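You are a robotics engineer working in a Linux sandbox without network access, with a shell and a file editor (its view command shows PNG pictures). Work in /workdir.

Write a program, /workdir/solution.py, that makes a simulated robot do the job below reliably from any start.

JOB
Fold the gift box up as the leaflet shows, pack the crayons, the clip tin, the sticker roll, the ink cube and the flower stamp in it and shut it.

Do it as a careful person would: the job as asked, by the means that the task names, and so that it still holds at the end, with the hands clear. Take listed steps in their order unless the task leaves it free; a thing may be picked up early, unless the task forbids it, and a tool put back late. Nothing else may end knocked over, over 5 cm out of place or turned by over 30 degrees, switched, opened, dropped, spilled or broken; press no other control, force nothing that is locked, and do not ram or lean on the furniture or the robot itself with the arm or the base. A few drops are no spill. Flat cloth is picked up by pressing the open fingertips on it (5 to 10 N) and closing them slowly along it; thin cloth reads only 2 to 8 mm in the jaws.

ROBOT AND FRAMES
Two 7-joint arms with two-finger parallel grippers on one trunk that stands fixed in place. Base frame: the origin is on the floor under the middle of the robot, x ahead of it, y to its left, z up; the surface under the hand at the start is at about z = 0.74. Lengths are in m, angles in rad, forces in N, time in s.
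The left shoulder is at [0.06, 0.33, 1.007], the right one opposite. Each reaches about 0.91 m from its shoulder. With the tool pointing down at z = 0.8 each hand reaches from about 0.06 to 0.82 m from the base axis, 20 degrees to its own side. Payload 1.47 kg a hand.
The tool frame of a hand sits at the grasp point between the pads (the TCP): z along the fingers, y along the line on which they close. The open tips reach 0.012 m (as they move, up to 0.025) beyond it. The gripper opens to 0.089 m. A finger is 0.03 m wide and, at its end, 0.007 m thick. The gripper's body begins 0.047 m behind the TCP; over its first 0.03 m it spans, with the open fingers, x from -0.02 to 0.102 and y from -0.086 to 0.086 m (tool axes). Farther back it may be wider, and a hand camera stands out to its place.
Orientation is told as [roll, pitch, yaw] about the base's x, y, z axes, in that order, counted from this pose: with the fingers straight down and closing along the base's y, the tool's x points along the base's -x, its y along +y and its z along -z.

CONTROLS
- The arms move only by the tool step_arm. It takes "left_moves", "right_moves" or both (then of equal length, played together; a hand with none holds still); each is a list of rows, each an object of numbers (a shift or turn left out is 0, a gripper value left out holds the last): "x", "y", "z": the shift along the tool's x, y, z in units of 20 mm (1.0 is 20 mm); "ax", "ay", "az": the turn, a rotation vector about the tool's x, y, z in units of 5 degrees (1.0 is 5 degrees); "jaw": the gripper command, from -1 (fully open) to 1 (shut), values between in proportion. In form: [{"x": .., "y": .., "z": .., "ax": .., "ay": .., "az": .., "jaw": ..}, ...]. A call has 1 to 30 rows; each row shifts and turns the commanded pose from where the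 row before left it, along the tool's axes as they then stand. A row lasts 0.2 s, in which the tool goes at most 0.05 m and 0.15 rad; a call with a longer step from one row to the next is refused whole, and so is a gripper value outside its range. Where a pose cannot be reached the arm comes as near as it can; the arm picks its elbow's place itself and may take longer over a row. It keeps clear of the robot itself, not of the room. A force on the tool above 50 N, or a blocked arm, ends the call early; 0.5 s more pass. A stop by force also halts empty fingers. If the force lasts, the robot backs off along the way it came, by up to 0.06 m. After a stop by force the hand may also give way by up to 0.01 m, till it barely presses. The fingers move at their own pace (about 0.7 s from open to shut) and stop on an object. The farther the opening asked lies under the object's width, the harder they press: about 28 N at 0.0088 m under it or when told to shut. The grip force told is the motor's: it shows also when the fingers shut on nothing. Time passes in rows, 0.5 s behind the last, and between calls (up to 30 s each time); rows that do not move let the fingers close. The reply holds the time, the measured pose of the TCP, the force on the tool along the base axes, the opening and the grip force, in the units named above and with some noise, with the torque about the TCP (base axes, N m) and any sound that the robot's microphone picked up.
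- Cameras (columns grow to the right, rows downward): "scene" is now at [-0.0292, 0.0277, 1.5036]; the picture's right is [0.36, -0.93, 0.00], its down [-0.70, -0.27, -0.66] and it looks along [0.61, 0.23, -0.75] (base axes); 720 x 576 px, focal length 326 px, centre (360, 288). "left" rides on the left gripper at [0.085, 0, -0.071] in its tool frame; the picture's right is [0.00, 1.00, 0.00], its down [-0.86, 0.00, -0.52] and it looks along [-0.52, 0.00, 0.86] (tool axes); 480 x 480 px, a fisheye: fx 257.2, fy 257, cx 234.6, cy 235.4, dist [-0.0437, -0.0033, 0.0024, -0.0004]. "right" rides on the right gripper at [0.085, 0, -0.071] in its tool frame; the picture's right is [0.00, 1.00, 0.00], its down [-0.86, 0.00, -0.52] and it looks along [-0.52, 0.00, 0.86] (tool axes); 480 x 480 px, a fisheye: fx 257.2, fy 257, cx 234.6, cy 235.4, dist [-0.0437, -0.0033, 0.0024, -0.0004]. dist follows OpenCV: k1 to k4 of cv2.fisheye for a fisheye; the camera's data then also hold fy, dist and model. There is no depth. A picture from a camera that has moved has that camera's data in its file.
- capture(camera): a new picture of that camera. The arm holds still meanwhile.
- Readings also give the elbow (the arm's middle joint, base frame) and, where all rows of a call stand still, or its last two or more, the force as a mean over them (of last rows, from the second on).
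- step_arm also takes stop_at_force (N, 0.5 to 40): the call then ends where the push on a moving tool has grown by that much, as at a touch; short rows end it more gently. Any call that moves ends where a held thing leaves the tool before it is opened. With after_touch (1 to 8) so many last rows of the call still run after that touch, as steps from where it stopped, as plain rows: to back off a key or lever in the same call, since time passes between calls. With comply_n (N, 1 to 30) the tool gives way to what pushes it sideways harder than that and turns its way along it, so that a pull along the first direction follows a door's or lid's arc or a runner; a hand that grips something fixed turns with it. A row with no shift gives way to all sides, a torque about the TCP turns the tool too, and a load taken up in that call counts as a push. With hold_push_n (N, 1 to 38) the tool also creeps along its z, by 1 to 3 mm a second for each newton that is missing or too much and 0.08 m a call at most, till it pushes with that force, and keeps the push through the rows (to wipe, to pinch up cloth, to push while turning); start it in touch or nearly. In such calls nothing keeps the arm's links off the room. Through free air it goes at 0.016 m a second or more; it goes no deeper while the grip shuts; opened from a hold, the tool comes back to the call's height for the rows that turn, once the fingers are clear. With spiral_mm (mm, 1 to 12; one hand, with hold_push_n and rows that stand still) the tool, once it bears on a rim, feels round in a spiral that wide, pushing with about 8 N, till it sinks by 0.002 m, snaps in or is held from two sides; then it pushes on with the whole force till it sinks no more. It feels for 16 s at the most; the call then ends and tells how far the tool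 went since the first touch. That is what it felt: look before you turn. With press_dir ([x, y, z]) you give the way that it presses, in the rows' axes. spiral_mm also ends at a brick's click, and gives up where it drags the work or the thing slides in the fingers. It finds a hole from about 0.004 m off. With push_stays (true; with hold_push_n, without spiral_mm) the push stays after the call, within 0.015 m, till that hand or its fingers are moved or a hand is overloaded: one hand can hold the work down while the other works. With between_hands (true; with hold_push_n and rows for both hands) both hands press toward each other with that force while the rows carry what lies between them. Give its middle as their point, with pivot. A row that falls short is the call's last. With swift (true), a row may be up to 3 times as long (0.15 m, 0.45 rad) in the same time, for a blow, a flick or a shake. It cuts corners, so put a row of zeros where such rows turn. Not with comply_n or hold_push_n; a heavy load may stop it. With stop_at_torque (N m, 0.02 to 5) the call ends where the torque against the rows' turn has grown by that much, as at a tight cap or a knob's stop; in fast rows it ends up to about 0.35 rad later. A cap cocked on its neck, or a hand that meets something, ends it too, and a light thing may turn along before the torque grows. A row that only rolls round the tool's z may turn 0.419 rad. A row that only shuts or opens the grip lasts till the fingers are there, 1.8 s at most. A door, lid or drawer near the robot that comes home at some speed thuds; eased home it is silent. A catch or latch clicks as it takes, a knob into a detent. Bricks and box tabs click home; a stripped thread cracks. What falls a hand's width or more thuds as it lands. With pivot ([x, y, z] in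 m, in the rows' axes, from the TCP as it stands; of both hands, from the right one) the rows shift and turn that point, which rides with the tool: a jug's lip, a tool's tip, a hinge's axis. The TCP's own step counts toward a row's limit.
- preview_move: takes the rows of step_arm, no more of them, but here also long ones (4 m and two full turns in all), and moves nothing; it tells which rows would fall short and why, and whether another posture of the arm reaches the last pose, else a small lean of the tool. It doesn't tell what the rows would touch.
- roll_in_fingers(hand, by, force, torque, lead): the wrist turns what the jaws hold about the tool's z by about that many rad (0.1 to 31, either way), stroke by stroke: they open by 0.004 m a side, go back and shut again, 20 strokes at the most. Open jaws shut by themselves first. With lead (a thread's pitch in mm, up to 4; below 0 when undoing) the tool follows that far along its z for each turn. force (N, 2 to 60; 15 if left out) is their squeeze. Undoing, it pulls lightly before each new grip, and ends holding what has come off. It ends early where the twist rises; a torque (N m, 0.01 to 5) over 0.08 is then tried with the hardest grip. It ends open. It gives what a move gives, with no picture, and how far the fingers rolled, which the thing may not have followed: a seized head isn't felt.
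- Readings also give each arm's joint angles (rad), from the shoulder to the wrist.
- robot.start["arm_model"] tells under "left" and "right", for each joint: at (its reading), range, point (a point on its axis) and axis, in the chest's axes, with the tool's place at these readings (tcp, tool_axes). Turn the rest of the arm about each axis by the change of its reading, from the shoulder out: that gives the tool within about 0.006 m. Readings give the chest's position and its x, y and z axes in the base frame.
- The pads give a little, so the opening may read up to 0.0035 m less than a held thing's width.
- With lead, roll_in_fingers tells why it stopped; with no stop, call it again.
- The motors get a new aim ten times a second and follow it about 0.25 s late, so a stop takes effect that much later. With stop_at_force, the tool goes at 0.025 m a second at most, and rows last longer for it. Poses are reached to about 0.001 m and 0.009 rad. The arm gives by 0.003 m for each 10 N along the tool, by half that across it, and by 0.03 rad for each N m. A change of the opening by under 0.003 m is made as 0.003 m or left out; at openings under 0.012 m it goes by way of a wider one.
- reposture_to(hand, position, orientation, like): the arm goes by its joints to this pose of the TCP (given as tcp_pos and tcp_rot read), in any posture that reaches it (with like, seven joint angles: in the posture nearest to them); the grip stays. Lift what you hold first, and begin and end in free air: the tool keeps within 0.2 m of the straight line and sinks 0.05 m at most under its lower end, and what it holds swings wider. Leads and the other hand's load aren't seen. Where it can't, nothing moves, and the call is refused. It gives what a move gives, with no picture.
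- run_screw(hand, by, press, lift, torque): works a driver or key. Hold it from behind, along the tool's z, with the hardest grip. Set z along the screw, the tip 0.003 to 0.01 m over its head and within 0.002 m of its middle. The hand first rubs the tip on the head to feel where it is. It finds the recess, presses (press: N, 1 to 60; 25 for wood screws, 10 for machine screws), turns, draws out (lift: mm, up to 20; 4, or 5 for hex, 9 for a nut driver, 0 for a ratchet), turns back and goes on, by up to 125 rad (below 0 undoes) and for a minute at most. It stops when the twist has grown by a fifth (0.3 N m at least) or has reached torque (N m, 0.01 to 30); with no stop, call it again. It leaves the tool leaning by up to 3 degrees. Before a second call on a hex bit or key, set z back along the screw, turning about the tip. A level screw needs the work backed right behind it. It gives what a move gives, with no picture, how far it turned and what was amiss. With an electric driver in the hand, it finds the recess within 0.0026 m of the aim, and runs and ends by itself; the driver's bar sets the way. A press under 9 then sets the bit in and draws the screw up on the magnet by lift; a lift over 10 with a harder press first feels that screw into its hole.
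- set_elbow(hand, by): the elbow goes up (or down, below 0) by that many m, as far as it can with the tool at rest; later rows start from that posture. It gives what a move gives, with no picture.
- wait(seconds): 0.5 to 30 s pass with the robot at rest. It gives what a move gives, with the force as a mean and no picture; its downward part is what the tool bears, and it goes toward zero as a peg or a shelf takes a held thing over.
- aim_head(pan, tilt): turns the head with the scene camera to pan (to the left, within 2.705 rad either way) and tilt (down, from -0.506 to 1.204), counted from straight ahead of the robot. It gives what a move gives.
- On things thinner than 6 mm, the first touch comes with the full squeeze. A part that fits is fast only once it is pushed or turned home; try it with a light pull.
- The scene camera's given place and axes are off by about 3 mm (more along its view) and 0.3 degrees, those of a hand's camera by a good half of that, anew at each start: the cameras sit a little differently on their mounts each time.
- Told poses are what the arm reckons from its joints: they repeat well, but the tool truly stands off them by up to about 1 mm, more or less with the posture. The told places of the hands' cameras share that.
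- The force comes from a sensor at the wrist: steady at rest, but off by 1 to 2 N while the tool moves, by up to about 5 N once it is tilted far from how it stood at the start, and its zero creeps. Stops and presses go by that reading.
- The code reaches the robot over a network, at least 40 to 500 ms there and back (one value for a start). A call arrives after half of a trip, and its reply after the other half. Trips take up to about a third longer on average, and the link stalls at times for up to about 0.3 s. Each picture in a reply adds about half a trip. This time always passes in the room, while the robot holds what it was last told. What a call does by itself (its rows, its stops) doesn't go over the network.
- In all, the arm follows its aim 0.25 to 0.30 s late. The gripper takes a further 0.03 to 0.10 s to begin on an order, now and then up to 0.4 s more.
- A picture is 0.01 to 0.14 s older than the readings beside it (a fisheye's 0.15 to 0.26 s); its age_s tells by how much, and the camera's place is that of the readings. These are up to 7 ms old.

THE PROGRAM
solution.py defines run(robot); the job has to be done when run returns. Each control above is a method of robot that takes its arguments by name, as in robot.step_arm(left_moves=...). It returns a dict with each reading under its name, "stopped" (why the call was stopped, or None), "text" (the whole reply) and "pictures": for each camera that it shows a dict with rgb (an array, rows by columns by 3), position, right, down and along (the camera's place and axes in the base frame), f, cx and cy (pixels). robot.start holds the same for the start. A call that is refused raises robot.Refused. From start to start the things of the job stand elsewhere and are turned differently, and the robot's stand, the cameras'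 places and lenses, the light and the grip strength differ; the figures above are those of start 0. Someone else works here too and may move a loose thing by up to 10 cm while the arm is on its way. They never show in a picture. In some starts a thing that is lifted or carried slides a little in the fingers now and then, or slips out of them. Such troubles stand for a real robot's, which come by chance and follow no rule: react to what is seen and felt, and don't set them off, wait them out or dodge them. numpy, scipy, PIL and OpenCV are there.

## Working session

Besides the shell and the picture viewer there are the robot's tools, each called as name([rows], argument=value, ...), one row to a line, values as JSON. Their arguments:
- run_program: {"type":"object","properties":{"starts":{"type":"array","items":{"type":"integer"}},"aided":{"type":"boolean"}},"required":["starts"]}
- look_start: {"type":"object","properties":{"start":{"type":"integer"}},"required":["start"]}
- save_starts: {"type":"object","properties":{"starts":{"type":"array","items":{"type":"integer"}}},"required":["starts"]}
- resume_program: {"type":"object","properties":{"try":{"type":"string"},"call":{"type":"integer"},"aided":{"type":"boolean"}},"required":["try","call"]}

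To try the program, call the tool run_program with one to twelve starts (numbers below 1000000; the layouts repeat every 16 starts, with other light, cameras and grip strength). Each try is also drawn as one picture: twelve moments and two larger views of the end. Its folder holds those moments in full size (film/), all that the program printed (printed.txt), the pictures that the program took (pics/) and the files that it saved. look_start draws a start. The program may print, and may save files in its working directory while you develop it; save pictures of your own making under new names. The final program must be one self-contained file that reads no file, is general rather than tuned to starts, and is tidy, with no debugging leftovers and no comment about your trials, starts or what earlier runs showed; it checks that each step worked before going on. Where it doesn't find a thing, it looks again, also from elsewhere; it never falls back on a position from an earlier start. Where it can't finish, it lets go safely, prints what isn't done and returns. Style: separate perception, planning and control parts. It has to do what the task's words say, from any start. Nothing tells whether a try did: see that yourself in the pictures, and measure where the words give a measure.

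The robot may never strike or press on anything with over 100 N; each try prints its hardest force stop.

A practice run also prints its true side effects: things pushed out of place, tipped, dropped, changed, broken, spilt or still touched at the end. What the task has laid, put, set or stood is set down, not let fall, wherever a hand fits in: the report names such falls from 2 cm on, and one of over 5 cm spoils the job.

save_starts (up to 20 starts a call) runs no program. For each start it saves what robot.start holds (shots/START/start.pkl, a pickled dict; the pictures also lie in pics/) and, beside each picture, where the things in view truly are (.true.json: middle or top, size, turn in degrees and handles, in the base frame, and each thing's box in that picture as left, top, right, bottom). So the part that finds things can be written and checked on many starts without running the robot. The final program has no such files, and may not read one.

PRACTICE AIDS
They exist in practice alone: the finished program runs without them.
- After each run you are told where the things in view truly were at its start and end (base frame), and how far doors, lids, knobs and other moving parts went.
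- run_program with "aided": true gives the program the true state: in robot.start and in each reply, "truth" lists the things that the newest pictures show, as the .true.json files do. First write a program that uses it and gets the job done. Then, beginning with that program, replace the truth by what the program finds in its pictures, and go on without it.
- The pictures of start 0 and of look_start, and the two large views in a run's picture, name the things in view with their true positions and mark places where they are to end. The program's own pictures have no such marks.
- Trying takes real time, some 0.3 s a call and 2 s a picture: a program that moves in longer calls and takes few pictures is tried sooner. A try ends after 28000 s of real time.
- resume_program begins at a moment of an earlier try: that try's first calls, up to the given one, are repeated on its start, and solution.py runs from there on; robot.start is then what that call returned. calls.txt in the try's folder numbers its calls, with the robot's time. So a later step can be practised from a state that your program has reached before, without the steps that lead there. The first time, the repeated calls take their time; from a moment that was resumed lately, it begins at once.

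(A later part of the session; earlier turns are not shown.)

run_program(starts=[13,6,4,3,12], aided=true)

```text
start 13: the program ran to its end; ended at 55 s after 26 calls; force stops 0; side effects: none; picture: runs/016_start13/film.png
truly, at the start (base frame, m): gift box middle [0.464, 0.218, 0.741], turned -97.0 degrees; crayons middle [0.618, -0.143, 0.753], turned -122.0 degrees; gift box inside top [0.466, 0.218, 0.743], turned -97.0 degrees; clip tin middle [0.506, -0.033, 0.753], turned -108.0 degrees; sticker roll middle [0.53, -0.148, 0.753], turned -118.0 degrees; ink cube middle [0.464, -0.113, 0.753], turned -124.0 degrees; flower stamp middle [0.572, -0.068, 0.754], turned -110.0 degrees; gift box front wall middle [0.372, 0.229, 0.741], turned to -0.0 degrees (shut 90.0, open 0.0); gift box left side middle [0.477, 0.331, 0.741], turned to 0.0 degrees (shut 90.0, open 0.0); gift box wall top middle [0.347, 0.232, 0.741], turned to -0.0 degrees (shut 90.0, open 0.0); gift box back wall middle [0.557, 0.208, 0.741], turned to -0.0 degrees (shut 90.0, open 0.0); gift box inner wall middle [0.323, 0.234, 0.741], turned to 0.0 degrees (shut 90.0, open 0.0); gift box left front ear middle [0.382, 0.341, 0.741], turned to -0.0 degrees (shut 90.0, open 0.0); gift box right side middle [0.451, 0.106, 0.741], turned to 0.0 degrees (shut 90.0, open 0.0); gift box left back ear middle [0.569, 0.32, 0.741], turned to 0.0 degrees (shut 90.0, open 0.0); gift box right front ear middle [0.357, 0.117, 0.741], turned to -0.0 degrees (shut 90.0, open 0.0)
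truly, at the end (base frame, m): gift box middle [0.443, 0.228, 0.742], turned -77.0 degrees; crayons middle [0.618, -0.143, 0.753], turned -122.0 degrees; gift box inside top [0.445, 0.228, 0.743], turned -77.0 degrees; clip tin middle [0.506, -0.033, 0.753], turned -108.0 degrees; sticker roll middle [0.53, -0.148, 0.753], turned -118.0 degrees; ink cube middle [0.464, -0.113, 0.753], turned -124.0 degrees; flower stamp middle [0.572, -0.068, 0.754], turned -110.0 degrees; gift box front wall middle [0.352, 0.206, 0.743], turned to 3.5 degrees (shut 90.0, open 0.0); gift box left side middle [0.417, 0.338, 0.742], turned to 0.8 degrees (shut 90.0, open 0.0); gift box wall top middle [0.328, 0.2, 0.745], turned to 11.5 degrees (shut 90.0, open 0.0); gift box left front ear middle [0.324, 0.315, 0.742], turned to 0.2 degrees (shut 90.0, open 0.0); gift box inner wall middle [0.305, 0.195, 0.751], turned to -1.5 degrees (shut 90.0, open 0.0); gift box back wall middle [0.534, 0.249, 0.742], turned to 0.0 degrees (shut 90.0, open 0.0); gift box left back ear middle [0.507, 0.359, 0.742], turned to 1.2 degrees (shut 90.0, open 0.0); gift box right side middle [0.469, 0.117, 0.742], turned to 0.3 degrees (shut 90.0, open 0.0); gift box right front ear middle [0.376, 0.096, 0.742], turned to 0.1 degrees (shut 90.0, open 0.0)
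truly, parts that move: gift box front wall turns from 90 (shut) to 0 (open) degrees: -0 at the start, -0 to 17.6 on the way, 3.5 at the end; gift box left side turns from 90 (shut) to 0 (open) degrees: 0 at the start, 0 to 0.8 on the way, 0.8 at the end; gift box wall top turns from 90 (shut) to 0 (open) degrees: -0 at the start, -0 to 34.7 on the way, 11.5 at the end; gift box back wall turns from 90 (shut) to 0 (open) degrees: -0 at the start, -0.1 to -0 on the way, 0 at the end; gift box inner wall turns from 90 (shut) to 0 (open) degrees: 0 at the start, -4.5 to 13.7 on the way, -1.5 at the end; gift box left front ear turns from 90 (shut) to 0 (open) degrees: -0 at the start, -0 to 0.2 on the way, 0.2 at the end; gift box right side turns from 90 (shut) to 0 (open) degrees: 0 at the start, 0 to 0.3 on the way, 0.3 at the end; gift box left back ear turns from 90 (shut) to 0 (open) degrees: 0 at the start, 0 to 1.2 on the way, 1.2 at the end
 0.3, 'back wall': -0.0, 'left back ear': 0.4} box [10.2 13.5  1. ] -82.0 0
#16 120 | l tip [-83.5  47.3   8.2] cmd [-90.4  46.    3.1] F [ 5.6  1.3 15.5] o 0.0 | r tip [-110.9  -47.2   27.6] cmd [-109.1  -46.    27.9] F [-4.9 -2.2  0. ] o 0.0
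#16    ANG {'inner wall': 10.7, 'front wall': 17.6, 'wall top': 34.7, 'left front ear': 0.2, 'left side': 0.3, 'right front ear': 0.1, 'right side': 0.3, 'back wall': 0.0, 'left back ear': 0.4} box [15.  22.6  1. ] -76.0 0
#17    ANG {'inner wall': 10.7, 'front wall': 17.6, 'wall top': 34.7, 'left front ear': 0.2, 'left side': 0.3, 'right front ear': 0.1, 'right side': 0.3, 'back wall': -0.0, 'left back ear': 0.4} box [15.  22.6  1. ] -76.0 0
#18 holder off   ANG {'inner wall': 1.3, 'wall top': 16.3, 'front wall': 5.9, 'left side': 0.8, 'left front ear': 0.2, 'right front ear': 0.1, 'back wall': 0.0, 'left back ear': 1.2, 'right side': 0.3} box [50.1 20.6  2. ] -77.0 0
#20 140 | l tip [ 0.1 45.4  7.7] cmd [-2.2 46.5  3.7] F [-1.  -0.2 11.6] o 0.0 | r tip [-99.6 -46.6  19. ] cmd [-99.7 -46.2  19.1] F [0.1 0.2 0.4] o 0.0
#20    ANG {'inner wall': 0.4, 'wall top': 14.5, 'front wall': 2.9, 'left side': 0.8, 'left front ear': 0.2, 'right front ear': 0.1, 'back wall': 0.0, 'left back ear': 1.2, 'right side': 0.3} box [50.  21.6  1. ] -77.0 0
#21 160 | l tip [ 0.1 45.4  7.7] cmd [-2.2 46.5  3.7] F [-1.  -0.3 11.4] o 0.0 | r tip [-94.1 -46.2   8.1] cmd [-93.9 -46.2   7.4] F [-1.6  0.6  1.3] o 0.0
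#21    ANG {'inner wall': -4.1, 'wall top': 5.9, 'front wall': -0.0, 'left side': 0.8, 'left front ear': 0.2, 'right front ear': 0.1, 'back wall': 0.0, 'left back ear': 1.2, 'right side': 0.3} box [50.  21.6  1. ] -77.0 0
#22 175 | l tip [ 0.1 45.4  7.7] cmd [-2.2 46.5  3.7] F [-0.5 -0.1 10.8] o 0.0 | r tip [-93.8 -46.1   6.8] cmd [-92.3 -46.   -2.5] F [-5.9 -7.9 20. ] o 0.0
#22    ANG {'inner wall': -4.5, 'wall top': 5.0, 'front wall': -0.0, 'left side': 0.8, 'left front ear': 0.2, 'right front ear': 0.1, 'back wall': 0.0, 'left back ear': 1.2, 'right side': 0.3} box [50.  21.6  1. ] -77.0 0
#23 rest   ANG {'front wall': 3.5, 'inner wall': -1.5, 'left side': 0.8, 'wall top': 11.5, 'left front ear': 0.2, 'back wall': 0.0, 'left back ear': 1.2, 'right front ear': 0.1, 'right side': 0.3} box [50.  21.6  1. ] -77.0 0
#26    ANG {'front wall': 3.5, 'left side': 0.8, 'wall top': 11.5, 'left front ear': 0.2, 'inner wall': -1.5, 'back wall': 0.0, 'left back ear': 1.2, 'right side': 0.3, 'right front ear': 0.1} box [50.  21.6  2. ] -77.0 0

start 6: the program ran to its end; ended at 48 s after 26 calls; force stops 0; side effects: none; picture: runs/016_start6/film.png
truly, at the start (base frame, m): gift box middle [0.5, 0.193, 0.741], turned -74.0 degrees; crayons middle [0.628, -0.067, 0.753], turned -85.0 degrees; gift box inside top [0.502, 0.194, 0.743], turned -74.0 degrees; clip tin middle [0.473, -0.044, 0.753], turned -71.0 degrees; sticker roll middle [0.56, -0.122, 0.753], turned -81.0 degrees; ink cube middle [0.486, -0.133, 0.753], turned -87.0 degrees; flower stamp middle [0.547, -0.033, 0.754], turned -73.0 degrees; gift box left front ear middle [0.377, 0.275, 0.741], turned to -0.0 degrees (shut 90.0, open 0.0); gift box front wall middle [0.411, 0.167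, 0.741], turned to -0.0 degrees (shut 90.0, open 0.0); gift box wall top middle [0.387, 0.16, 0.741], turned to -0.0 degrees (shut 90.0, open 0.0); gift box inner wall middle [0.364, 0.153, 0.741], turned to -0.0 degrees (shut 90.0, open 0.0); gift box left side middle [0.469, 0.302, 0.741], turned to 0.0 degrees (shut 90.0, open 0.0); cream goods tray middle [0.554, -0.078, 0.745], turned -81.0 degrees; gift box right front ear middle [0.441, 0.058, 0.741], turned to -0.0 degrees (shut 90.0, open 0.0); gift box left back ear middle [0.558, 0.328, 0.741], turned to 0.0 degrees (shut 90.0, open 0.0); gift box back wall middle [0.59, 0.22, 0.741], turned to -0.0 degrees (shut 90.0, open 0.0)
truly, at the end (base frame, m): gift box middle [0.519, 0.223, 0.742], turned -66.0 degrees; crayons middle [0.628, -0.067, 0.753], turned -85.0 degrees; gift box inside top [0.52, 0.224, 0.743], turned -66.0 degrees; clip tin middle [0.473, -0.044, 0.753], turned -71.0 degrees; sticker roll middle [0.56, -0.122, 0.753], turned -81.0 degrees; ink cube middle [0.486, -0.133, 0.753], turned -87.0 degrees; flower stamp middle [0.547, -0.033, 0.754], turned -73.0 degrees; gift box front wall middle [0.433, 0.185, 0.743], turned to 3.0 degrees (shut 90.0, open 0.0); gift box left side middle [0.473, 0.326, 0.742], turned to 0.8 degrees (shut 90.0, open 0.0); gift box wall top middle [0.411, 0.175, 0.745], turned to 10.5 degrees (shut 90.0, open 0.0); gift box left front ear middle [0.386, 0.288, 0.742], turned to 0.1 degrees (shut 90.0, open 0.0); gift box inner wall middle [0.389, 0.166, 0.75], turned to -1.5 degrees (shut 90.0, open 0.0); gift box back wall middle [0.604, 0.26, 0.742], turned to 0.0 degrees (shut 90.0, open 0.0); gift box left back ear middle [0.558, 0.363, 0.742], turned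 to 1.3 degrees (shut 90.0, open 0.0); gift box right side middle [0.564, 0.119, 0.742], turned to 0.1 degrees (shut 90.0, open 0.0); gift box right front ear middle [0.477, 0.081, 0.742], turned to 0.2 degrees (shut 90.0, open 0.0)
truly, parts that move: gift box left front ear turns from 90 (shut) to 0 (open) degrees: -0 at the start, -0 to 0.1 on the way, 0.1 at the end; gift box front wall turns from 90 (shut) to 0 (open) degrees: -0 at the start, -0 to 17.4 on the way, 3 at the end; gift box wall top turns from 90 (shut) to 0 (open) degrees: -0 at the start, -0 to 33.5 on the way, 10.5 at the end; gift box inner wall turns from 90 (shut) to 0 (open) degrees: -0 at the start, -4 to 13.6 on the way, -1.5 at the end; gift box left side turns from 90 (shut) to 0 (open) degrees: 0 at the start, 0 to 0.8 on the way, 0.8 at the end; gift box right front ear turns from 90 (shut) to 0 (open) degrees: -0 at the start, -0 to 0.2 on the way, 0.2 at the end; gift box left back ear turns from 90 (shut) to 0 (open) degrees: 0 at the start, 0 to 1.3 on the way, 1.3 at the end; gift box back wall turns from 90 (shut) to 0 (open) degrees: -0 at the start, -0.1 to 0.1 on the way, 0 at the end
back wall': 0.0, 'left back ear': 0.2} box [12.2 14.1  1. ] -71.0 0
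#16 120 | l tip [-83.1  46.3   8.4] cmd [-90.4  47.1   2.5] F [ 5.   0.9 13.7] o 0.0 | r tip [-110.4  -47.2   27.3] cmd [-109.6  -46.1   28.2] F [-3.3 -2.7  0.2] o 0.0
#16    ANG {'inner wall': 11.0, 'front wall': 17.4, 'wall top': 33.5, 'left front ear': 0.1, 'left side': 0.3, 'right front ear': 0.2, 'right side': 0.1, 'back wall': 0.0, 'left back ear': 0.2} box [15.7 22.7  1. ] -65.0 0
#17    ANG {'inner wall': 11.0, 'front wall': 17.4, 'wall top': 33.5, 'left front ear': 0.1, 'left side': 0.3, 'right front ear': 0.2, 'right side': 0.1, 'back wall': 0.0, 'left back ear': 0.2} box [15.7 22.7  1. ] -65.0 0
#18 holder off   ANG {'inner wall': 1.2, 'wall top': 14.7, 'front wall': 5.2, 'left side': 0.8, 'left front ear': 0.1, 'right front ear': 0.2, 'back wall': 0.1, 'left back ear': 1.3, 'right side': 0.1} box [52.3 17.4  2. ] -66.0 0
#20 140 | l tip [-0.1 45.4  7.5] cmd [-2.2 47.5  2.8] F [-0.9 -0.3 11.4] o 0.0 | r tip [-100.4  -45.5   19.3] cmd [-100.2  -46.1   19.3] F [ 0.6 -0.2  0.8] o 0.0
#20    ANG {'inner wall': 0.5, 'wall top': 13.2, 'front wall': 3.6, 'left side': 0.8, 'left front ear': 0.1, 'right front ear': 0.2, 'back wall': 0.1, 'left back ear': 1.3, 'right side': 0.1} box [52.3 17.4  1. ] -66.0 0
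#21 160 | l tip [-0.1 45.4  7.5] cmd [-2.2 47.5  2.8] F [-1.1 -0.1 11.4] o 0.0 | r tip [-94.3 -46.4   7.8] cmd [-94.3 -45.9   7.5] F [-1.   0.1  1.8] o 0.0
#21    ANG {'inner wall': -3.8, 'wall top': 5.3, 'front wall': -0.0, 'left side': 0.8, 'left front ear': 0.1, 'right front ear': 0.2, 'back wall': 0.1, 'left back ear': 1.3, 'right side': 0.1} box [52.3 17.4  1. ] -66.0 0
#22 175 | l tip [-0.1 45.4  7.5] cmd [-2.2 47.5  2.8] F [-0.6 -0.1 10.4] o 0.0 | r tip [-94.  -46.    7.3] cmd [-92.7 -45.8  -2.5] F [-8.2 -7.9 21.2] o 0.0
#22    ANG {'inner wall': -4.0, 'wall top': 4.9, 'front wall': -0.0, 'left side': 0.8, 'left front ear': 0.1, 'right front ear': 0.2, 'back wall': 0.1, 'left back ear': 1.3, 'right side': 0.1} box [52.3 17.4  1. ] -66.0 0
#23 rest   ANG {'front wall': 3.0, 'left side': 0.8, 'inner wall': -1.5, 'left front ear': 0.1, 'wall top': 10.5, 'back wall': 0.1, 'left back ear': 1.3, 'right front ear': 0.2, 'right side': 0.1} box [52.3 17.4  1. ] -66.0 0
#26    ANG {'front wall': 3.0, 'left side': 0.8, 'wall top': 10.5, 'left front ear': 0.1, 'inner wall': -1.5, 'back wall': 0.0, 'left back ear': 1.3, 'right side': 0.1, 'right front ear': 0.2} box [52.3 17.4  2. ] -66.0 0

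start 4: the program ran to its end; ended at 27 s after 14 calls; force stops 0; side effects: none; picture: runs/016_start4/film.png
truly, at the start (base frame, m): gift box middle [0.542, 0.17, 0.741], turned -86.0 degrees; crayons middle [0.652, -0.142, 0.753], turned -73.0 degrees; gift box inside top [0.543, 0.17, 0.743], turned -86.0 degrees; clip tin middle [0.496, -0.152, 0.753], turned -59.0 degrees; sticker roll middle [0.598, -0.21, 0.753], turned -69.0 degrees; ink cube middle [0.527, -0.236, 0.753], turned -75.0 degrees; flower stamp middle [0.566, -0.126, 0.754], turned -61.0 degrees; gift box right front ear middle [0.455, 0.051, 0.741], turned to -0.0 degrees (shut 90.0, open 0.0); gift box front wall middle [0.449, 0.163, 0.741], turned to -0.0 degrees (shut 90.0, open 0.0); gift box wall top middle [0.424, 0.162, 0.741], turned to -0.0 degrees (shut 90.0, open 0.0); gift box inner wall middle [0.399, 0.16, 0.741], turned to 0.0 degrees (shut 90.0, open 0.0); gift box right side middle [0.55, 0.057, 0.741], turned to 0.0 degrees (shut 90.0, open 0.0); cream goods tray middle [0.582, -0.168, 0.745], turned -69.0 degrees; rag middle [0.527, -0.417, 0.75], its own corners [[0.386, -0.317, 0.741], [0.388, -0.49, 0.744], [0.673, -0.539, 0.741], [0.662, -0.325, 0.741]], 58% lying open; gift box left front ear middle [0.438, 0.276, 0.741], turned to -0.0 degrees (shut 90.0, open 0.0); gift box right back ear middle [0.642, 0.064, 0.741], turned to 0.0 degrees (shut 90.0, open 0.0)
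truly, at the end (base frame, m): gift box middle [0.54, 0.169, 0.742], turned -86.0 degrees; crayons middle [0.652, -0.142, 0.753], turned -73.0 degrees; gift box inside top [0.542, 0.169, 0.743], turned -86.0 degrees; clip tin middle [0.496, -0.152, 0.753], turned -59.0 degrees; sticker roll middle [0.598, -0.21, 0.753], turned -69.0 degrees; ink cube middle [0.527, -0.236, 0.753], turned -75.0 degrees; flower stamp middle [0.566, -0.126, 0.754], turned -61.0 degrees; gift box right side middle [0.549, 0.057, 0.746], turned to 10.8 degrees (shut 90.0, open 0.0); gift box left side middle [0.532, 0.282, 0.742], turned to -0.2 degrees (shut 90.0, open 0.0); gift box right back ear middle [0.641, 0.064, 0.746], turned to 0.4 degrees (shut 90.0, open 0.0); gift box right front ear middle [0.454, 0.05, 0.746], turned to 0.7 degrees (shut 90.0, open 0.0); gift box left back ear middle [0.624, 0.289, 0.742], turned to 0.0 degrees (shut 90.0, open 0.0); gift box left front ear middle [0.437, 0.275, 0.742], turned to -0.0 degrees (shut 90.0, open 0.0); gift box back wall middle [0.633, 0.176, 0.742], turned to 0.1 degrees (shut 90.0, open 0.0); gift box front wall middle [0.447, 0.162, 0.742], turned to 0.3 degrees (shut 90.0, open 0.0); gift box wall top middle [0.422, 0.16, 0.742], turned to -0.0 degrees (shut 90.0, open 0.0)
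truly, parts that move: gift box right front ear turns from 90 (shut) to 0 (open) degrees: -0 at the start, -0 to 0.7 on the way, 0.7 at the end; gift box front wall turns from 90 (shut) to 0 (open) degrees: -0 at the start, -0 to 0.4 on the way, 0.3 at the end; gift box wall top turns from 90 (shut) to 0 (open) degrees: -0 at the start, -0 to -0 on the way, -0 at the end; gift box inner wall turns from 90 (shut) to 0 (open) degrees: 0 at the start, 0 to 0 on the way, 0 at the end; gift box right side turns from 90 (shut) to 0 (open) degrees: 0 at the start, -0.1 to 48.5 on the way, 10.8 at the end; gift box left front ear turns from 90 (shut) to 0 (open) degrees: -0 at the start, -0 to -0 on the way, -0 at the end; gift box right back ear turns from 90 (shut) to 0 (open) degrees: 0 at the start, 0 to 0.4 on the way, 0.4 at the end; gift box left side turns from 90 (shut) to 0 (open) degrees: 0 at the start, -0.5 to 11.3 on the way, -0.2 at the end
2] o 0.0
#6    ANG {'right side': -0.1, 'left side': -0.0, 'right back ear': 0.2, 'right front ear': 0.2, 'left back ear': 0.0, 'left front ear': 0.0, 'back wall': 0.0, 'front wall': 0.0, 'wall top': -0.0} box [ 0.4 -0.2  2. ] -86.0 0
#7 10 | l tip [ -0.4 144.8  39.3] cmd [ -0.6 139.6  38.9] F [-0.1  7.1  0.4] o 0.0 | r tip [   0.7 -117.9    3. ] cmd [  -3.1 -122.7  -13.6] F [ 2.3  0.  21.6] o 0.0
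#7    ANG {'right side': 9.2, 'left side': 2.2, 'right back ear': 0.3, 'right front ear': 0.2, 'left back ear': 0.0, 'left front ear': 0.0, 'back wall': 2.6, 'front wall': 0.2, 'wall top': -0.0} box [-0.8 -2.2 17. ] -86.0 9
#8 25 | l tip [ -1.2 127.6  94.7] cmd [ -1.2 122.7  94.2] F [-1.   6.6  1.7] o 0.0 | r tip [   0.7 -118.     3.1] cmd [  -3.1 -122.7  -13.6] F [ 2.4 -0.2 21.5] o 0.0
#8    ANG {'right side': 23.1, 'left side': 4.6, 'right back ear': 0.3, 'right front ear': 0.2, 'left back ear': 0.0, 'left front ear': 0.0, 'back wall': 6.2, 'front wall': 0.2, 'wall top': -0.0} box [-0.2 -9.2 39. ] -86.0 24
#9 40 | l tip [ -1.2  96.3 144.5] cmd [ -1.7  92.3 143.1] F [-0.5  6.6  3.1] o 0.0 | r tip [   0.5 -118.1    3.3] cmd [  -3.1 -122.7  -13.6] F [ 2.4 -0.3 21.6] o 0.0
#9    ANG {'right side': 37.3, 'left side': 6.7, 'right back ear': 0.3, 'right front ear': 0.5, 'left back ear': 0.0, 'left front ear': 0.0, 'back wall': 10.6, 'front wall': 0.2, 'wall top': -0.0} box [ -0.  -20.2  59. ] -86.0 38
#10 55 | l tip [ -1.8  53.7 185.8] cmd [ -2.1  50.3 182.4] F [-0.4  6.4  4.5] o 0.0 | r tip [   0.7 -118.1    4.1] cmd [  -3.1 -122.7  -13.6] F [ 1.7 -0.9 22.6] o 0.0
#10    ANG {'right side': 48.4, 'left side': 11.3, 'right back ear': 0.3, 'right front ear': 0.7, 'left back ear': 0.0, 'left front ear': 0.0, 'back wall': 15.0, 'front wall': 0.2, 'wall top': -0.0} box [ -1.2 -36.2  76. ] -85.0 52
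#11    ANG {'right side': 48.5, 'left side': 11.3, 'right back ear': 0.3, 'right front ear': 0.7, 'left back ear': 0.0, 'left front ear': 0.0, 'back wall': 15.1, 'front wall': 0.2, 'wall top': -0.0} box [ -1.2 -36.2  76. ] -85.0 52
#12    ANG {'right side': 2.5, 'left side': -0.5, 'right back ear': 0.4, 'right front ear': 0.7, 'left back ear': -0.1, 'left front ear': -0.0, 'back wall': 0.3, 'front wall': 0.4, 'wall top': -0.0} box [-0.6 -0.2  6. ] -86.0 3
#14    ANG {'right side': 10.8, 'left side': -0.2, 'right back ear': 0.4, 'right front ear': 0.7, 'left back ear': 0.0, 'left front ear': -0.0, 'back wall': 0.1, 'front wall': 0.3, 'wall top': -0.0} box [-1.7 -1.1  2. ] -86.0 0

start 3: the program ran to its end; ended at 26 s after 14 calls; force stops 0; side effects: none; picture: runs/016_start3/film.png
truly, at the start (base frame, m): gift box middle [0.494, 0.227, 0.741], turned -86.0 degrees; crayons middle [0.5, -0.138, 0.753], turned -173.0 degrees; gift box inside top [0.495, 0.227, 0.743], turned -86.0 degrees; clip tin middle [0.515, 0.017, 0.753], turned -159.0 degrees; sticker roll middle [0.442, -0.073, 0.753], turned -169.0 degrees; ink cube middle [0.427, 0.0, 0.753], turned -175.0 degrees; flower stamp middle [0.53, -0.056, 0.754], turned -161.0 degrees; gift box left side middle [0.486, 0.34, 0.741], turned to 0.0 degrees (shut 90.0, open 0.0); gift box front wall middle [0.401, 0.221, 0.741], turned to -0.0 degrees (shut 90.0, open 0.0); gift box left front ear middle [0.391, 0.334, 0.741], turned to -0.0 degrees (shut 90.0, open 0.0); gift box wall top middle [0.376, 0.219, 0.741], turned to -0.0 degrees (shut 90.0, open 0.0); gift box inner wall middle [0.351, 0.218, 0.741], turned to 0.0 degrees (shut 90.0, open 0.0); gift box back wall middle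 [0.587, 0.233, 0.741], turned to -0.0 degrees (shut 90.0, open 0.0); gift box left back ear middle [0.579, 0.346, 0.741], turned to 0.0 degrees (shut 90.0, open 0.0); gift box right side middle [0.501, 0.114, 0.741], turned to 0.0 degrees (shut 90.0, open 0.0); gift box right front ear middle [0.406, 0.108, 0.741], turned to -0.0 degrees (shut 90.0, open 0.0)
truly, at the end (base frame, m): gift box middle [0.493, 0.227, 0.742], turned -86.0 degrees; crayons middle [0.5, -0.138, 0.753], turned -173.0 degrees; gift box inside top [0.495, 0.227, 0.743], turned -86.0 degrees; clip tin middle [0.515, 0.017, 0.753], turned -159.0 degrees; sticker roll middle [0.442, -0.073, 0.753], turned -169.0 degrees; ink cube middle [0.427, 0.0, 0.753], turned -175.0 degrees; flower stamp middle [0.53, -0.056, 0.754], turned -161.0 degrees; gift box right side middle [0.5, 0.114, 0.746], turned to 11.1 degrees (shut 90.0, open 0.0); gift box left side middle [0.485, 0.34, 0.742], turned to -0.5 degrees (shut 90.0, open 0.0); gift box right back ear middle [0.593, 0.121, 0.746], turned to 0.3 degrees (shut 90.0, open 0.0); gift box right front ear middle [0.405, 0.108, 0.746], turned to 0.8 degrees (shut 90.0, open 0.0); gift box left back ear middle [0.578, 0.345, 0.742], turned to 0.2 degrees (shut 90.0, open 0.0); gift box left front ear middle [0.39, 0.333, 0.742], turned to -0.2 degrees (shut 90.0, open 0.0); gift box back wall middle [0.586, 0.233, 0.742], turned to 0.5 degrees (shut 90.0, open 0.0); gift box front wall middle [0.4, 0.221, 0.742], turned to 0.3 degrees (shut 90.0, open 0.0); cream goods tray middle [0.486, -0.065, 0.745], turned -169.0 degrees
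truly, parts that move: gift box left side turns from 90 (shut) to 0 (open) degrees: 0 at the start, -0.6 to 11.8 on the way, -0.5 at the end; gift box front wall turns from 90 (shut) to 0 (open) degrees: -0 at the start, -0 to 0.5 on the way, 0.3 at the end; gift box left front ear turns from 90 (shut) to 0 (open) degrees: -0 at the start, -0.2 to -0 on the way, -0.2 at the end; gift box wall top turns from 90 (shut) to 0 (open) degrees: -0 at the start, -0 to -0 on the way, -0 at the end; gift box inner wall turns from 90 (shut) to 0 (open) degrees: 0 at the start, 0 to 0 on the way, 0 at the end; gift box back wall turns from 90 (shut) to 0 (open) degrees: -0 at the start, -0 to 16 on the way, 0.5 at the end; gift box left back ear turns from 90 (shut) to 0 (open) degrees: 0 at the start, -0.1 to 0.2 on the way, 0.2 at the end; gift box right side turns from 90 (shut) to 0 (open) degrees: 0 at the start, -0.1 to 49.4 on the way, 11.1 at the end
| r tip [   0.7 -116.     4.1] cmd [  -5.5 -119.5  -10.9] F [ 0.4 -0.2 19.1] o 0.0
#6    ANG {'right side': -0.1, 'left side': -0.0, 'right back ear': 0.2, 'right front ear': 0.1, 'left back ear': 0.0, 'left front ear': -0.0, 'back wall': 0.0, 'front wall': 0.0} box [ 0.2 -0.   2. ] -86.0 0
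#7 10 | l tip [  0.  145.1  40.1] cmd [ -0.2 140.4  39.2] F [0.  7.7 0.4] o 0.0 | r tip [   0.6 -116.6    4.1] cmd [  -5.5 -119.5  -10.9] F [ 0.5 -0.6 18.9] o 0.0
#7    ANG {'right side': 9.5, 'left side': 1.9, 'right back ear': 0.2, 'right front ear': 0.1, 'left back ear': 0.0, 'left front ear': -0.0, 'back wall': 2.7, 'front wall': 0.3} box [ 0.1 -2.  17. ] -86.0 10
#8 25 | l tip [ -0.7 127.9  95.8] cmd [ -0.7 123.5  94.7] F [0.5 7.3 2. ] o 0.0 | r tip [   0.6 -116.8    4.2] cmd [  -5.5 -119.5  -10.9] F [ 0.4 -0.7 19. ] o 0.0
#8    ANG {'right side': 23.4, 'left side': 4.6, 'right back ear': 0.2, 'right front ear': 0.2, 'left back ear': 0.0, 'left front ear': -0.0, 'back wall': 6.3, 'front wall': 0.4, 'wall top': -0.0} box [-0.4 -9.  39. ] -86.0 24
#9 40 | l tip [ -1.   96.3 145.8] cmd [ -1.1  92.9 143.8] F [0.6 6.8 2.8] o 0.0 | r tip [   0.6 -116.9    4.2] cmd [  -5.5 -119.5  -10.9] F [ 0.  -1.3 19.6] o 0.0
#9    ANG {'right side': 37.6, 'left side': 6.7, 'right back ear': 0.2, 'right front ear': 0.5, 'left back ear': 0.0, 'left front ear': -0.0, 'back wall': 10.8, 'front wall': 0.4, 'wall top': -0.0} box [ -0.2 -21.   59. ] -86.0 38
#10 55 | l tip [ -1.8  55.2 185.2] cmd [ -1.5  50.8 183.3] F [-0.6  6.6  4.4] o 0.0 | r tip [   0.6 -116.8    4.6] cmd [  -5.5 -119.5  -10.9] F [ 0.6 -0.7 19.3] o 0.0
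#10    ANG {'right side': 49.4, 'left side': 11.8, 'right back ear': 0.2, 'right front ear': 0.8, 'left back ear': 0.0, 'left front ear': -0.0, 'back wall': 16.0, 'front wall': 0.4, 'wall top': -0.0} box [ -1.2 -35.   75. ] -86.0 52
#11    ANG {'right side': 49.4, 'left side': 11.8, 'right back ear': 0.2, 'right front ear': 0.8, 'left back ear': 0.0, 'left front ear': -0.0, 'back wall': 16.0, 'front wall': 0.4, 'wall top': -0.0} box [ -1.2 -35.   75. ] -86.0 52
#12    ANG {'right side': 3.5, 'left side': -0.6, 'right back ear': 0.3, 'right front ear': 0.8, 'left back ear': -0.1, 'left front ear': -0.2, 'back wall': 0.8, 'front wall': 0.5} box [ 0.2 -0.   7. ] -86.0 4
#14    ANG {'right side': 11.1, 'left side': -0.5, 'right back ear': 0.3, 'right front ear': 0.8, 'left back ear': 0.2, 'left front ear': -0.2, 'back wall': 0.5, 'front wall': 0.3} box [-0.8  0.1  2. ] -86.0 0

start 12: the program ran to its end; ended at 11 s after 160 calls; force stops 0; side effects: none; picture: runs/016_start12/film.png
truly, at the start (base frame, m): gift box middle [0.497, 0.25, 0.741], turned -95.0 degrees; crayons middle [0.386, -0.007, 0.753], turned 67.0 degrees; gift box inside top [0.499, 0.249, 0.743], turned -95.0 degrees; clip tin middle [0.513, -0.098, 0.753], turned 81.0 degrees; sticker roll middle [0.471, 0.011, 0.753], turned 71.0 degrees; ink cube middle [0.542, -0.013, 0.753], turned 65.0 degrees; flower stamp middle [0.442, -0.074, 0.754], turned 79.0 degrees; gift box front wall middle [0.404, 0.258, 0.741], turned to -0.0 degrees (shut 90.0, open 0.0); gift box wall top middle [0.379, 0.26, 0.741], turned to -0.0 degrees (shut 90.0, open 0.0); gift box left side middle [0.507, 0.362, 0.741], turned to 0.0 degrees (shut 90.0, open 0.0); gift box left front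 ear middle [0.412, 0.371, 0.741], turned to -0.0 degrees (shut 90.0, open 0.0); gift box inner wall middle [0.355, 0.262, 0.741], turned to 0.0 degrees (shut 90.0, open 0.0); gift box back wall middle [0.59, 0.241, 0.741], turned to -0.0 degrees (shut 90.0, open 0.0); gift box right side middle [0.487, 0.137, 0.741], turned to 0.0 degrees (shut 90.0, open 0.0); gift box left back ear middle [0.599, 0.354, 0.741], turned to 0.0 degrees (shut 90.0, open 0.0); gift box right front ear middle [0.392, 0.146, 0.741], turned to -0.0 degrees (shut 90.0, open 0.0)
truly, at the end (base frame, m): gift box middle [0.497, 0.25, 0.741], turned -95.0 degrees; crayons middle [0.386, -0.007, 0.753], turned 67.0 degrees; gift box inside top [0.499, 0.249, 0.743], turned -95.0 degrees; clip tin middle [0.513, -0.098, 0.753], turned 81.0 degrees; sticker roll middle [0.471, 0.011, 0.753], turned 71.0 degrees; ink cube middle [0.542, -0.013, 0.753], turned 65.0 degrees; flower stamp middle [0.442, -0.074, 0.754], turned 79.0 degrees; gift box front wall middle [0.404, 0.258, 0.741], turned to -0.0 degrees (shut 90.0, open 0.0); gift box wall top middle [0.379, 0.26, 0.741], turned to -0.0 degrees (shut 90.0, open 0.0); gift box left side middle [0.507, 0.362, 0.741], turned to 0.0 degrees (shut 90.0, open 0.0); gift box left front ear middle [0.412, 0.371, 0.741], turned to -0.0 degrees (shut 90.0, open 0.0); gift box inner wall middle [0.355, 0.262, 0.741], turned to 0.0 degrees (shut 90.0, open 0.0); gift box back wall middle [0.59, 0.241, 0.741], turned to -0.0 degrees (shut 90.0, open 0.0); gift box right side middle [0.487, 0.137, 0.741], turned to 0.0 degrees (shut 90.0, open 0.0); gift box left back ear middle [0.599, 0.354, 0.741], turned to 0.0 degrees (shut 90.0, open 0.0); gift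 box right front ear middle [0.392, 0.146, 0.741], turned to -0.0 degrees (shut 90.0, open 0.0)
truly, parts that move: gift box front wall turns from 90 (shut) to 0 (open) degrees: -0 at the start, -0 to -0 on the way, -0 at the end; gift box wall top turns from 90 (shut) to 0 (open) degrees: -0 at the start, -0 to -0 on the way, -0 at the end; gift box left side turns from 90 (shut) to 0 (open) degrees: 0 at the start, 0 to 0 on the way, 0 at the end; gift box left front ear turns from 90 (shut) to 0 (open) degrees: -0 at the start, -0 to -0 on the way, -0 at the end; gift box inner wall turns from 90 (shut) to 0 (open) degrees: 0 at the start, 0 to 0 on the way, 0 at the end; gift box back wall turns from 90 (shut) to 0 (open) degrees: -0 at the start, -0 to -0 on the way, -0 at the end; gift box right side turns from 90 (shut) to 0 (open) degrees: 0 at the start, 0 to 0 on the way, 0 at the end; gift box left back ear turns from 90 (shut) to 0 (open) degrees: 0 at the start, 0 to 0 on the way, 0 at the end
every row is in reach
left v .... | x... | xxx. | xx.. | 
left hand would fall short: row 2 (row 2: joint 4 at its end (1 is at the shoulder); short by 0.079 m and 0.0 rad; no clear posture reaches the last pose from here; it does with the tool turned by [0.192, 0.157, -0.087] rad about the base axes)
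left roll-30 x... | xxx. | xxx. | xx.. | 
left hand would fall short: row 1, 2 (row 1: the arm would meet the other arm; short by 0.056 m and 0.105 rad; another posture of the arm reaches the last pose)
left roll30 xxxx | .... | x... | xxx. | 
every row is in reach
left p-30 .... | xxxx | xxxx | xxxx | 
every row is in reach
left p30 .... | .... | x... | x... | 
every row is in reach
right v .... | .... | .... | xxxx | 
every row is in reach
right roll-30 .... | xxxx | xxxx | xxxx | 
every row is in reach
right roll30 .... | .... | .... | x... | 
every row is in reach
right p-30 .... | .... | x... | xxxx | 
every row is in reach
right p30 .... | .... | xxxx | xxxx |
```

```bash
cd /workdir; cat > pr.sh <<'E'
#!/bin/bash
n=$(ls runs | tail -1 | cut -c1-3); for d in runs/${n}_start${1:-*}; do echo "== $d"; sed -e "s/'//g" -e 's/left /L/g; s/right /R/g' -e 's/[A-Za-z ]*: -\?0\.[0-9][,}]//g' $d/printed.txt | cut -c1-${W:-240}; done
E
chmod +x pr.sh; ./pr.sh
```

```text
== runs/016_start12
every row is in reach
Lv .... | x... | xxx. | xx.. | 
Lhand would fall short: row 2 (row 2: joint 4 at its end (1 is at the shoulder); short by 0.079 m and 0.0 rad; no clear posture reaches the last pose from here; it does with the tool turned by [0.192, 0.157, -0.087] rad about the base axes)
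Lroll-30 x... | xxx. | xxx. | xx.. | 
Lhand would fall short: row 1, 2 (row 1: the arm would meet the other arm; short by 0.056 m and 0.105 rad; another posture of the arm reaches the last pose)
Lroll30 xxxx | .... | x... | xxx. | 
every row is in reach
Lp-30 .... | xxxx | xxxx | xxxx | 
every row is in reach
Lp30 .... | .... | x... | x... | 
every row is in reach
Rv .... | .... | .... | xxxx | 
every row is in reach
Rroll-30 .... | xxxx | xxxx | xxxx | 
every row is in reach
Rroll30 .... | .... | .... | x... | 
every row is in reach
Rp-30 .... | .... | x... | xxxx | 
every row is in reach
Rp30 .... | .... | xxxx | xxxx | 
== runs/016_start13
#3    ANG { box [0. 0. 1.] -97.0 0
slid to [392. 208. 740.] -2.0 wanted (0.358, 0.2) 0
#7 above | l tip [-88.2  46.   68.2] cmd [-88.  45.  70.] F [ 0.2  4.7 -4.5] o 0.0 | r tip [-144.2  -44.2   82. ] cmd [-145.  -45.   80.] F [ 0.  -4.5  4.3] o 49.6
[1.328, -0.73, -1.337, 2.669, -0.438, 1.065, -2.663] [2.021, 0.51, -0.897, 1.962, 0.522, 0.89, -0.681]
#10 held | l tip [-87.7  45.2   7.6] cmd [-90.4  46.    3.1] F [-0.1 -1.8 15.3] o 0.0 | r tip [-190.1  -45.1   79.9] cmd [-190.  -45.   80.] F [0.1 0.1 0. ] o 0.0
[13.9  0.   6.5]
#11 under | l tip [-87.7  45.2   7.5] cmd [-90.4  46.    3.1] F [-0.1 -1.6 16.4] o 0.0 | r tip [-183.8  -44.9  -20.4] cmd [-183.9  -45.   -20.5] F [0.5 0.4 0. ] o 0.0
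#12 20 | l tip [-86.2  45.7   7.8] cmd [-90.4  46.    3.1] F [ 1.8 -1.2 16.1] o 0.0 | r tip [-164.6  -44.8    8.5] cmd [-164.3  -44.3    8.9] F [-1.2  1.1 -1.2] o 0.0
#12    ANG {front wall: 10.1, inner wall: 6.3, wall top: 7.5, box [2.5 3.3 2. ] -90.0 0
#13 40 | l tip [-85.9  45.7   7.9] cmd [-90.4  46.    3.1] F [ 2.2 -1.3 16.1] o 0.0 | r tip [-158.9  -45.3   20. ] cmd [-157.1  -44.6   20.3] F [-3.8 -0.7 -0.5] o 0.0
#13    ANG {front wall: 14.1, inner wall: 9.7, wall top: 11.1, box [3.5 3.3 1. ] -89.0 0
#14 70 | l tip [-84.6  45.9   8. ] cmd [-90.4  46.    3.1] F [ 4.2 -1.3 15.5] o 0.0 | r tip [-141.6  -46.    30.9] cmd [-140.5  -45.3   31.4] F [-4.1 -0.9  0. ] o 0.0
#14    ANG {front wall: 17.1, inner wall: 13.7, wall top: 22.0, box [6.4 7.4 1. ] -87.0 0
#15 100 | l tip [-83.6  46.6   8.1] cmd [-90.4  46.    3.1] F [ 5.9 -0.7 15. ] o 0.0 | r tip [-122.6  -47.3   31.6] cmd [-121.1  -45.8   32.7] F [-3.5 -1.4 -1.1] o 0.0
#15    ANG {inner wall: 12.6, front wall: 17.6, wall top: 33.5, box [10.2 13.5  1. ] -82.0 0
#16 120 | l tip [-83.5  47.3   8.2] cmd [-90.4  46.    3.1] F [ 5.6  1.3 15.5] o 0.0 | r tip [-110.9  -47.2   27.6] cmd [-109.1  -46.    27.9] F [-4.9 -2.2  0. ] o 0.0
#16    ANG {inner wall: 10.7, front wall: 17.6, wall top: 34.7, box [15.  22.6  1. ] -76.0 0
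#17    ANG {inner wall: 10.7, front wall: 17.6, wall top: 34.7, box [15.  22.6  1. ] -76.0 0
#18 holder off   ANG {inner wall: 1.3, wall top: 16.3, front wall: 5.9, Lback ear: 1.2, box [50.1 20.6  2. ] -77.0 0
#20 140 | l tip [ 0.1 45.4  7.7] cmd [-2.2 46.5  3.7] F [-1.  -0.2 11.6] o 0.0 | r tip [-99.6 -46.6  19. ] cmd [-99.7 -46.2  19.1] F [0.1 0.2 0.4] o 0.0
#20    ANG { wall top: 14.5, front wall: 2.9, Lback ear: 1.2, box [50.  21.6  1. ] -77.0 0
#21 160 | l tip [ 0.1 45.4  7.7] cmd [-2.2 46.5  3.7] F [-1.  -0.3 11.4] o 0.0 | r tip [-94.1 -46.2   8.1] cmd [-93.9 -46.2   7.4] F [-1.6  0.6  1.3] o 0.0
#21    ANG {inner wall: -4.1, wall top: 5.9, Lback ear: 1.2, box [50.  21.6  1. ] -77.0 0
#22 175 | l tip [ 0.1 45.4  7.7] cmd [-2.2 46.5  3.7] F [-0.5 -0.1 10.8] o 0.0 | r tip [-93.8 -46.1   6.8] cmd [-92.3 -46.   -2.5] F [-5.9 -7.9 20. ] o 0.0
#22    ANG {inner wall: -4.5, wall top: 5.0, Lback ear: 1.2, box [50.  21.6  1. ] -77.0 0
#23 rest   ANG {front wall: 3.5, inner wall: -1.5, wall top: 11.5, Lback ear: 1.2, box [50.  21.6  1. ] -77.0 0
#26    ANG {front wall: 3.5, wall top: 11.5, inner wall: -1.5, Lback ear: 1.2, box [50.  21.6  2. ] -77.0 0
== runs/016_start3
#4 held | l tip [ -0.2 155.2  70.5] cmd [ -0.2 155.   70. ] F [0.5 0.3 0. ] o 0.0 | r tip [   0.7 -115.9    4.1] cmd [  -5.5 -119.5  -10.9] F [ 0.6  0.2 18.9] o 0.0
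#5 down | l tip [  0.  153.2   0.9] cmd [  0.  153.    0.2] F [0.3 0.3 0. ] o 0.0 | r tip [   0.7 -115.9    4.1] cmd [  -5.5 -119.5  -10.9] F [ 0.3 -0.2 19.4] o 0.0
#6 pushed | l tip [  0.3 149.2   0.7] cmd [  0.1 143.5   0.5] F [0.6 7.9 0.3] o 0.0 | r tip [   0.7 -116.     4.1] cmd [  -5.5 -119.5  -10.9] F [ 0.4 -0.2 19.1] o 0.0
#6    ANG { box [ 0.2 -0.   2. ] -86.0 0
#7 10 | l tip [  0.  145.1  40.1] cmd [ -0.2 140.4  39.2] F [0.  7.7 0.4] o 0.0 | r tip [   0.6 -116.6    4.1] cmd [  -5.5 -119.5  -10.9] F [ 0.5 -0.6 18.9] o 0.0
#7    ANG {Rside: 9.5, Lside: 1.9, back wall: 2.7, box [ 0.1 -2.  17. ] -86.0 10
#8 25 | l tip [ -0.7 127.9  95.8] cmd [ -0.7 123.5  94.7] F [0.5 7.3 2. ] o 0.0 | r tip [   0.6 -116.8    4.2] cmd [  -5.5 -119.5  -10.9] F [ 0.4 -0.7 19. ] o 0.0
#8    ANG {Rside: 23.4, Lside: 4.6, back wall: 6.3, box [-0.4 -9.  39. ] -86.0 24
#9 40 | l tip [ -1.   96.3 145.8] cmd [ -1.1  92.9 143.8] F [0.6 6.8 2.8] o 0.0 | r tip [   0.6 -116.9    4.2] cmd [  -5.5 -119.5  -10.9] F [ 0.  -1.3 19.6] o 0.0
#9    ANG {Rside: 37.6, Lside: 6.7, back wall: 10.8, box [ -0.2 -21.   59. ] -86.0 38
#10 55 | l tip [ -1.8  55.2 185.2] cmd [ -1.5  50.8 183.3] F [-0.6  6.6  4.4] o 0.0 | r tip [   0.6 -116.8    4.6] cmd [  -5.5 -119.5  -10.9] F [ 0.6 -0.7 19.3] o 0.0
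#10    ANG {Rside: 49.4, Lside: 11.8, back wall: 16.0, box [ -1.2 -35.   75. ] -86.0 52
#11    ANG {Rside: 49.4, Lside: 11.8, back wall: 16.0, box [ -1.2 -35.   75. ] -86.0 52
#12    ANG {Rside: 3.5, box [ 0.2 -0.   7. ] -86.0 4
#14    ANG {Rside: 11.1, box [-0.8  0.1  2. ] -86.0 0
== runs/016_start4
#4 held | l tip [  0.1 155.2  70.7] cmd [  0.5 154.8  70. ] F [-0.6  0.   0.4] o 0.0 | r tip [   1.  -116.8    3.2] cmd [  -3.1 -122.7  -13.6] F [ 3.5  2.2 20.7] o 0.0
#5 down | l tip [ -0.6 153.    0.7] cmd [ -0.  153.    0.2] F [-0.5  0.2  0.4] o 0.0 | r tip [   0.9 -116.9    3.2] cmd [  -3.1 -122.7  -13.6] F [ 3.2  2.4 20.7] o 0.0
#6 pushed | l tip [ -0.3 148.5   0.3] cmd [ -0.1 142.7   0.4] F [-0.4  8.6  1. ] o 0.0 | r tip [   0.8 -117.5    3. ] cmd [  -3.1 -122.7  -13.6] F [ 2.7  0.6 21.2] o 0.0
#6    ANG { box [ 0.4 -0.2  2. ] -86.0 0
#7 10 | l tip [ -0.4 144.8  39.3] cmd [ -0.6 139.6  38.9] F [-0.1  7.1  0.4] o 0.0 | r tip [   0.7 -117.9    3. ] cmd [  -3.1 -122.7  -13.6] F [ 2.3  0.  21.6] o 0.0
#7    ANG {Rside: 9.2, Lside: 2.2, back wall: 2.6, box [-0.8 -2.2 17. ] -86.0 9
#8 25 | l tip [ -1.2 127.6  94.7] cmd [ -1.2 122.7  94.2] F [-1.   6.6  1.7] o 0.0 | r tip [   0.7 -118.     3.1] cmd [  -3.1 -122.7  -13.6] F [ 2.4 -0.2 21.5] o 0.0
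#8    ANG {Rside: 23.1, Lside: 4.6, back wall: 6.2, box [-0.2 -9.2 39. ] -86.0 24
#9 40 | l tip [ -1.2  96.3 144.5] cmd [ -1.7  92.3 143.1] F [-0.5  6.6  3.1] o 0.0 | r tip [   0.5 -118.1    3.3] cmd [  -3.1 -122.7  -13.6] F [ 2.4 -0.3 21.6] o 0.0
#9    ANG {Rside: 37.3, Lside: 6.7, back wall: 10.6, box [ -0.  -20.2  59. ] -86.0 38
#10 55 | l tip [ -1.8  53.7 185.8] cmd [ -2.1  50.3 182.4] F [-0.4  6.4  4.5] o 0.0 | r tip [   0.7 -118.1    4.1] cmd [  -3.1 -122.7  -13.6] F [ 1.7 -0.9 22.6] o 0.0
#10    ANG {Rside: 48.4, Lside: 11.3, back wall: 15.0, box [ -1.2 -36.2  76. ] -85.0 52
#11    ANG {Rside: 48.5, Lside: 11.3, back wall: 15.1, box [ -1.2 -36.2  76. ] -85.0 52
#12    ANG {Rside: 2.5, box [-0.6 -0.2  6. ] -86.0 3
#14    ANG {Rside: 10.8, box [-1.7 -1.1  2. ] -86.0 0
== runs/016_start6
#3    ANG { box [0. 0. 1.] -74.0 0
slid to [470. 197. 740.] 10.0 wanted (0.458, 0.2) 0
#7 above | l tip [-89.   46.2  68.9] cmd [-88.  45.  70.] F [ 0.2  4.2 -3. ] o 0.0 | r tip [-143.9  -44.    81.5] cmd [-145.  -45.   80.] F [-0.6 -4.1  3.2] o 50.0
[-1.522, 0.567, 1.6, 2.501, -0.248, 0.932, -2.604] [1.251, 0.361, -0.243, 1.96, 0.133, 0.815, -0.803]
#10 held | l tip [-88.7  45.    7.4] cmd [-90.4  47.1   2.5] F [-1.9 -2.4 13.9] o 0.0 | r tip [-190.1  -43.8   79.8] cmd [-190.  -45.   80.] F [0.2 0.2 0.1] o 0.0
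[13.9  0.   6.5]
#11 under | l tip [-88.6  45.    7.4] cmd [-90.4  47.1   2.5] F [-2.1 -1.9 13.7] o 0.0 | r tip [-184.2  -44.3  -20.3] cmd [-183.9  -45.   -20.5] F [ 0.5 -0.2  0.7] o 0.0
#12 20 | l tip [-87.   45.5   7.9] cmd [-90.4  47.1   2.5] F [-0.3 -0.2 15.5] o 0.0 | r tip [-164.2  -43.8    8.4] cmd [-164.1  -44.7    9. ] F [-0.8  0.4 -1.1] o 0.0
#12    ANG {front wall: 9.7, inner wall: 6.3, wall top: 7.4, box [3.2 3.5 2. ] -78.0 0
#13 40 | l tip [-86.5  45.5   8. ] cmd [-90.4  47.1   2.5] F [ 0.7 -0.5 14.9] o 0.0 | r tip [-157.8  -44.6   19.3] cmd [-157.1  -45.1   20.5] F [-2.2 -1.  -0.7] o 0.0
#13    ANG {front wall: 13.5, inner wall: 9.4, wall top: 10.9, box [4.4 4.3 1. ] -77.0 0
#14 70 | l tip [-84.7  45.4   8.2] cmd [-90.4  47.1   2.5] F [ 3.2 -0.4 14.1] o 0.0 | r tip [-141.4  -45.3   31. ] cmd [-140.7  -45.6   31.7] F [-3.5 -1.3  0.1] o 0.0
#14    ANG {inner wall: 13.6, front wall: 17.1, wall top: 19.4, box [8.  7.8 1. ] -74.0 0
#15 100 | l tip [-83.6  45.9   8.4] cmd [-90.4  47.1   2.5] F [ 5.2 -0.4 13.5] o 0.0 | r tip [-122.6  -46.4   32.4] cmd [-121.5  -46.    33.1] F [-4.  -1.8  0.3] o 0.0
#15    ANG {inner wall: 12.9, front wall: 17.2, wall top: 32.9, box [12.2 14.1  1. ] -71.0 0
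#16 120 | l tip [-83.1  46.3   8.4] cmd [-90.4  47.1   2.5] F [ 5.   0.9 13.7] o 0.0 | r tip [-110.4  -47.2   27.3] cmd [-109.6  -46.1   28.2] F [-3.3 -2.7  0.2] o 0.0
#16    ANG {inner wall: 11.0, front wall: 17.4, wall top: 33.5, box [15.7 22.7  1. ] -65.0 0
#17    ANG {inner wall: 11.0, front wall: 17.4, wall top: 33.5, box [15.7 22.7  1. ] -65.0 0
#18 holder off   ANG {inner wall: 1.2, wall top: 14.7, front wall: 5.2, Lback ear: 1.3, box [52.3 17.4  2. ] -66.0 0
#20 140 | l tip [-0.1 45.4  7.5] cmd [-2.2 47.5  2.8] F [-0.9 -0.3 11.4] o 0.0 | r tip [-100.4  -45.5   19.3] cmd [-100.2  -46.1   19.3] F [ 0.6 -0.2  0.8] o 0.0
#20    ANG { wall top: 13.2, front wall: 3.6, Lback ear: 1.3, box [52.3 17.4  1. ] -66.0 0
#21 160 | l tip [-0.1 45.4  7.5] cmd [-2.2 47.5  2.8] F [-1.1 -0.1 11.4] o 0.0 | r tip [-94.3 -46.4   7.8] cmd [-94.3 -45.9   7.5] F [-1.   0.1  1.8] o 0.0
#21    ANG {inner wall: -3.8, wall top: 5.3, Lback ear: 1.3, box [52.3 17.4  1. ] -66.0 0
#22 175 | l tip [-0.1 45.4  7.5] cmd [-2.2 47.5  2.8] F [-0.6 -0.1 10.4] o 0.0 | r tip [-94.  -46.    7.3] cmd [-92.7 -45.8  -2.5] F [-8.2 -7.9 21.2] o 0.0
#22    ANG {inner wall: -4.0, wall top: 4.9, Lback ear: 1.3, box [52.3 17.4  1. ] -66.0 0
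#23 rest   ANG {front wall: 3.0, inner wall: -1.5, wall top: 10.5, Lback ear: 1.3, box [52.3 17.4  1. ] -66.0 0
#26    ANG {front wall: 3.0, wall top: 10.5, inner wall: -1.5, Lback ear: 1.3, box [52.3 17.4  2. ] -66.0 0
```

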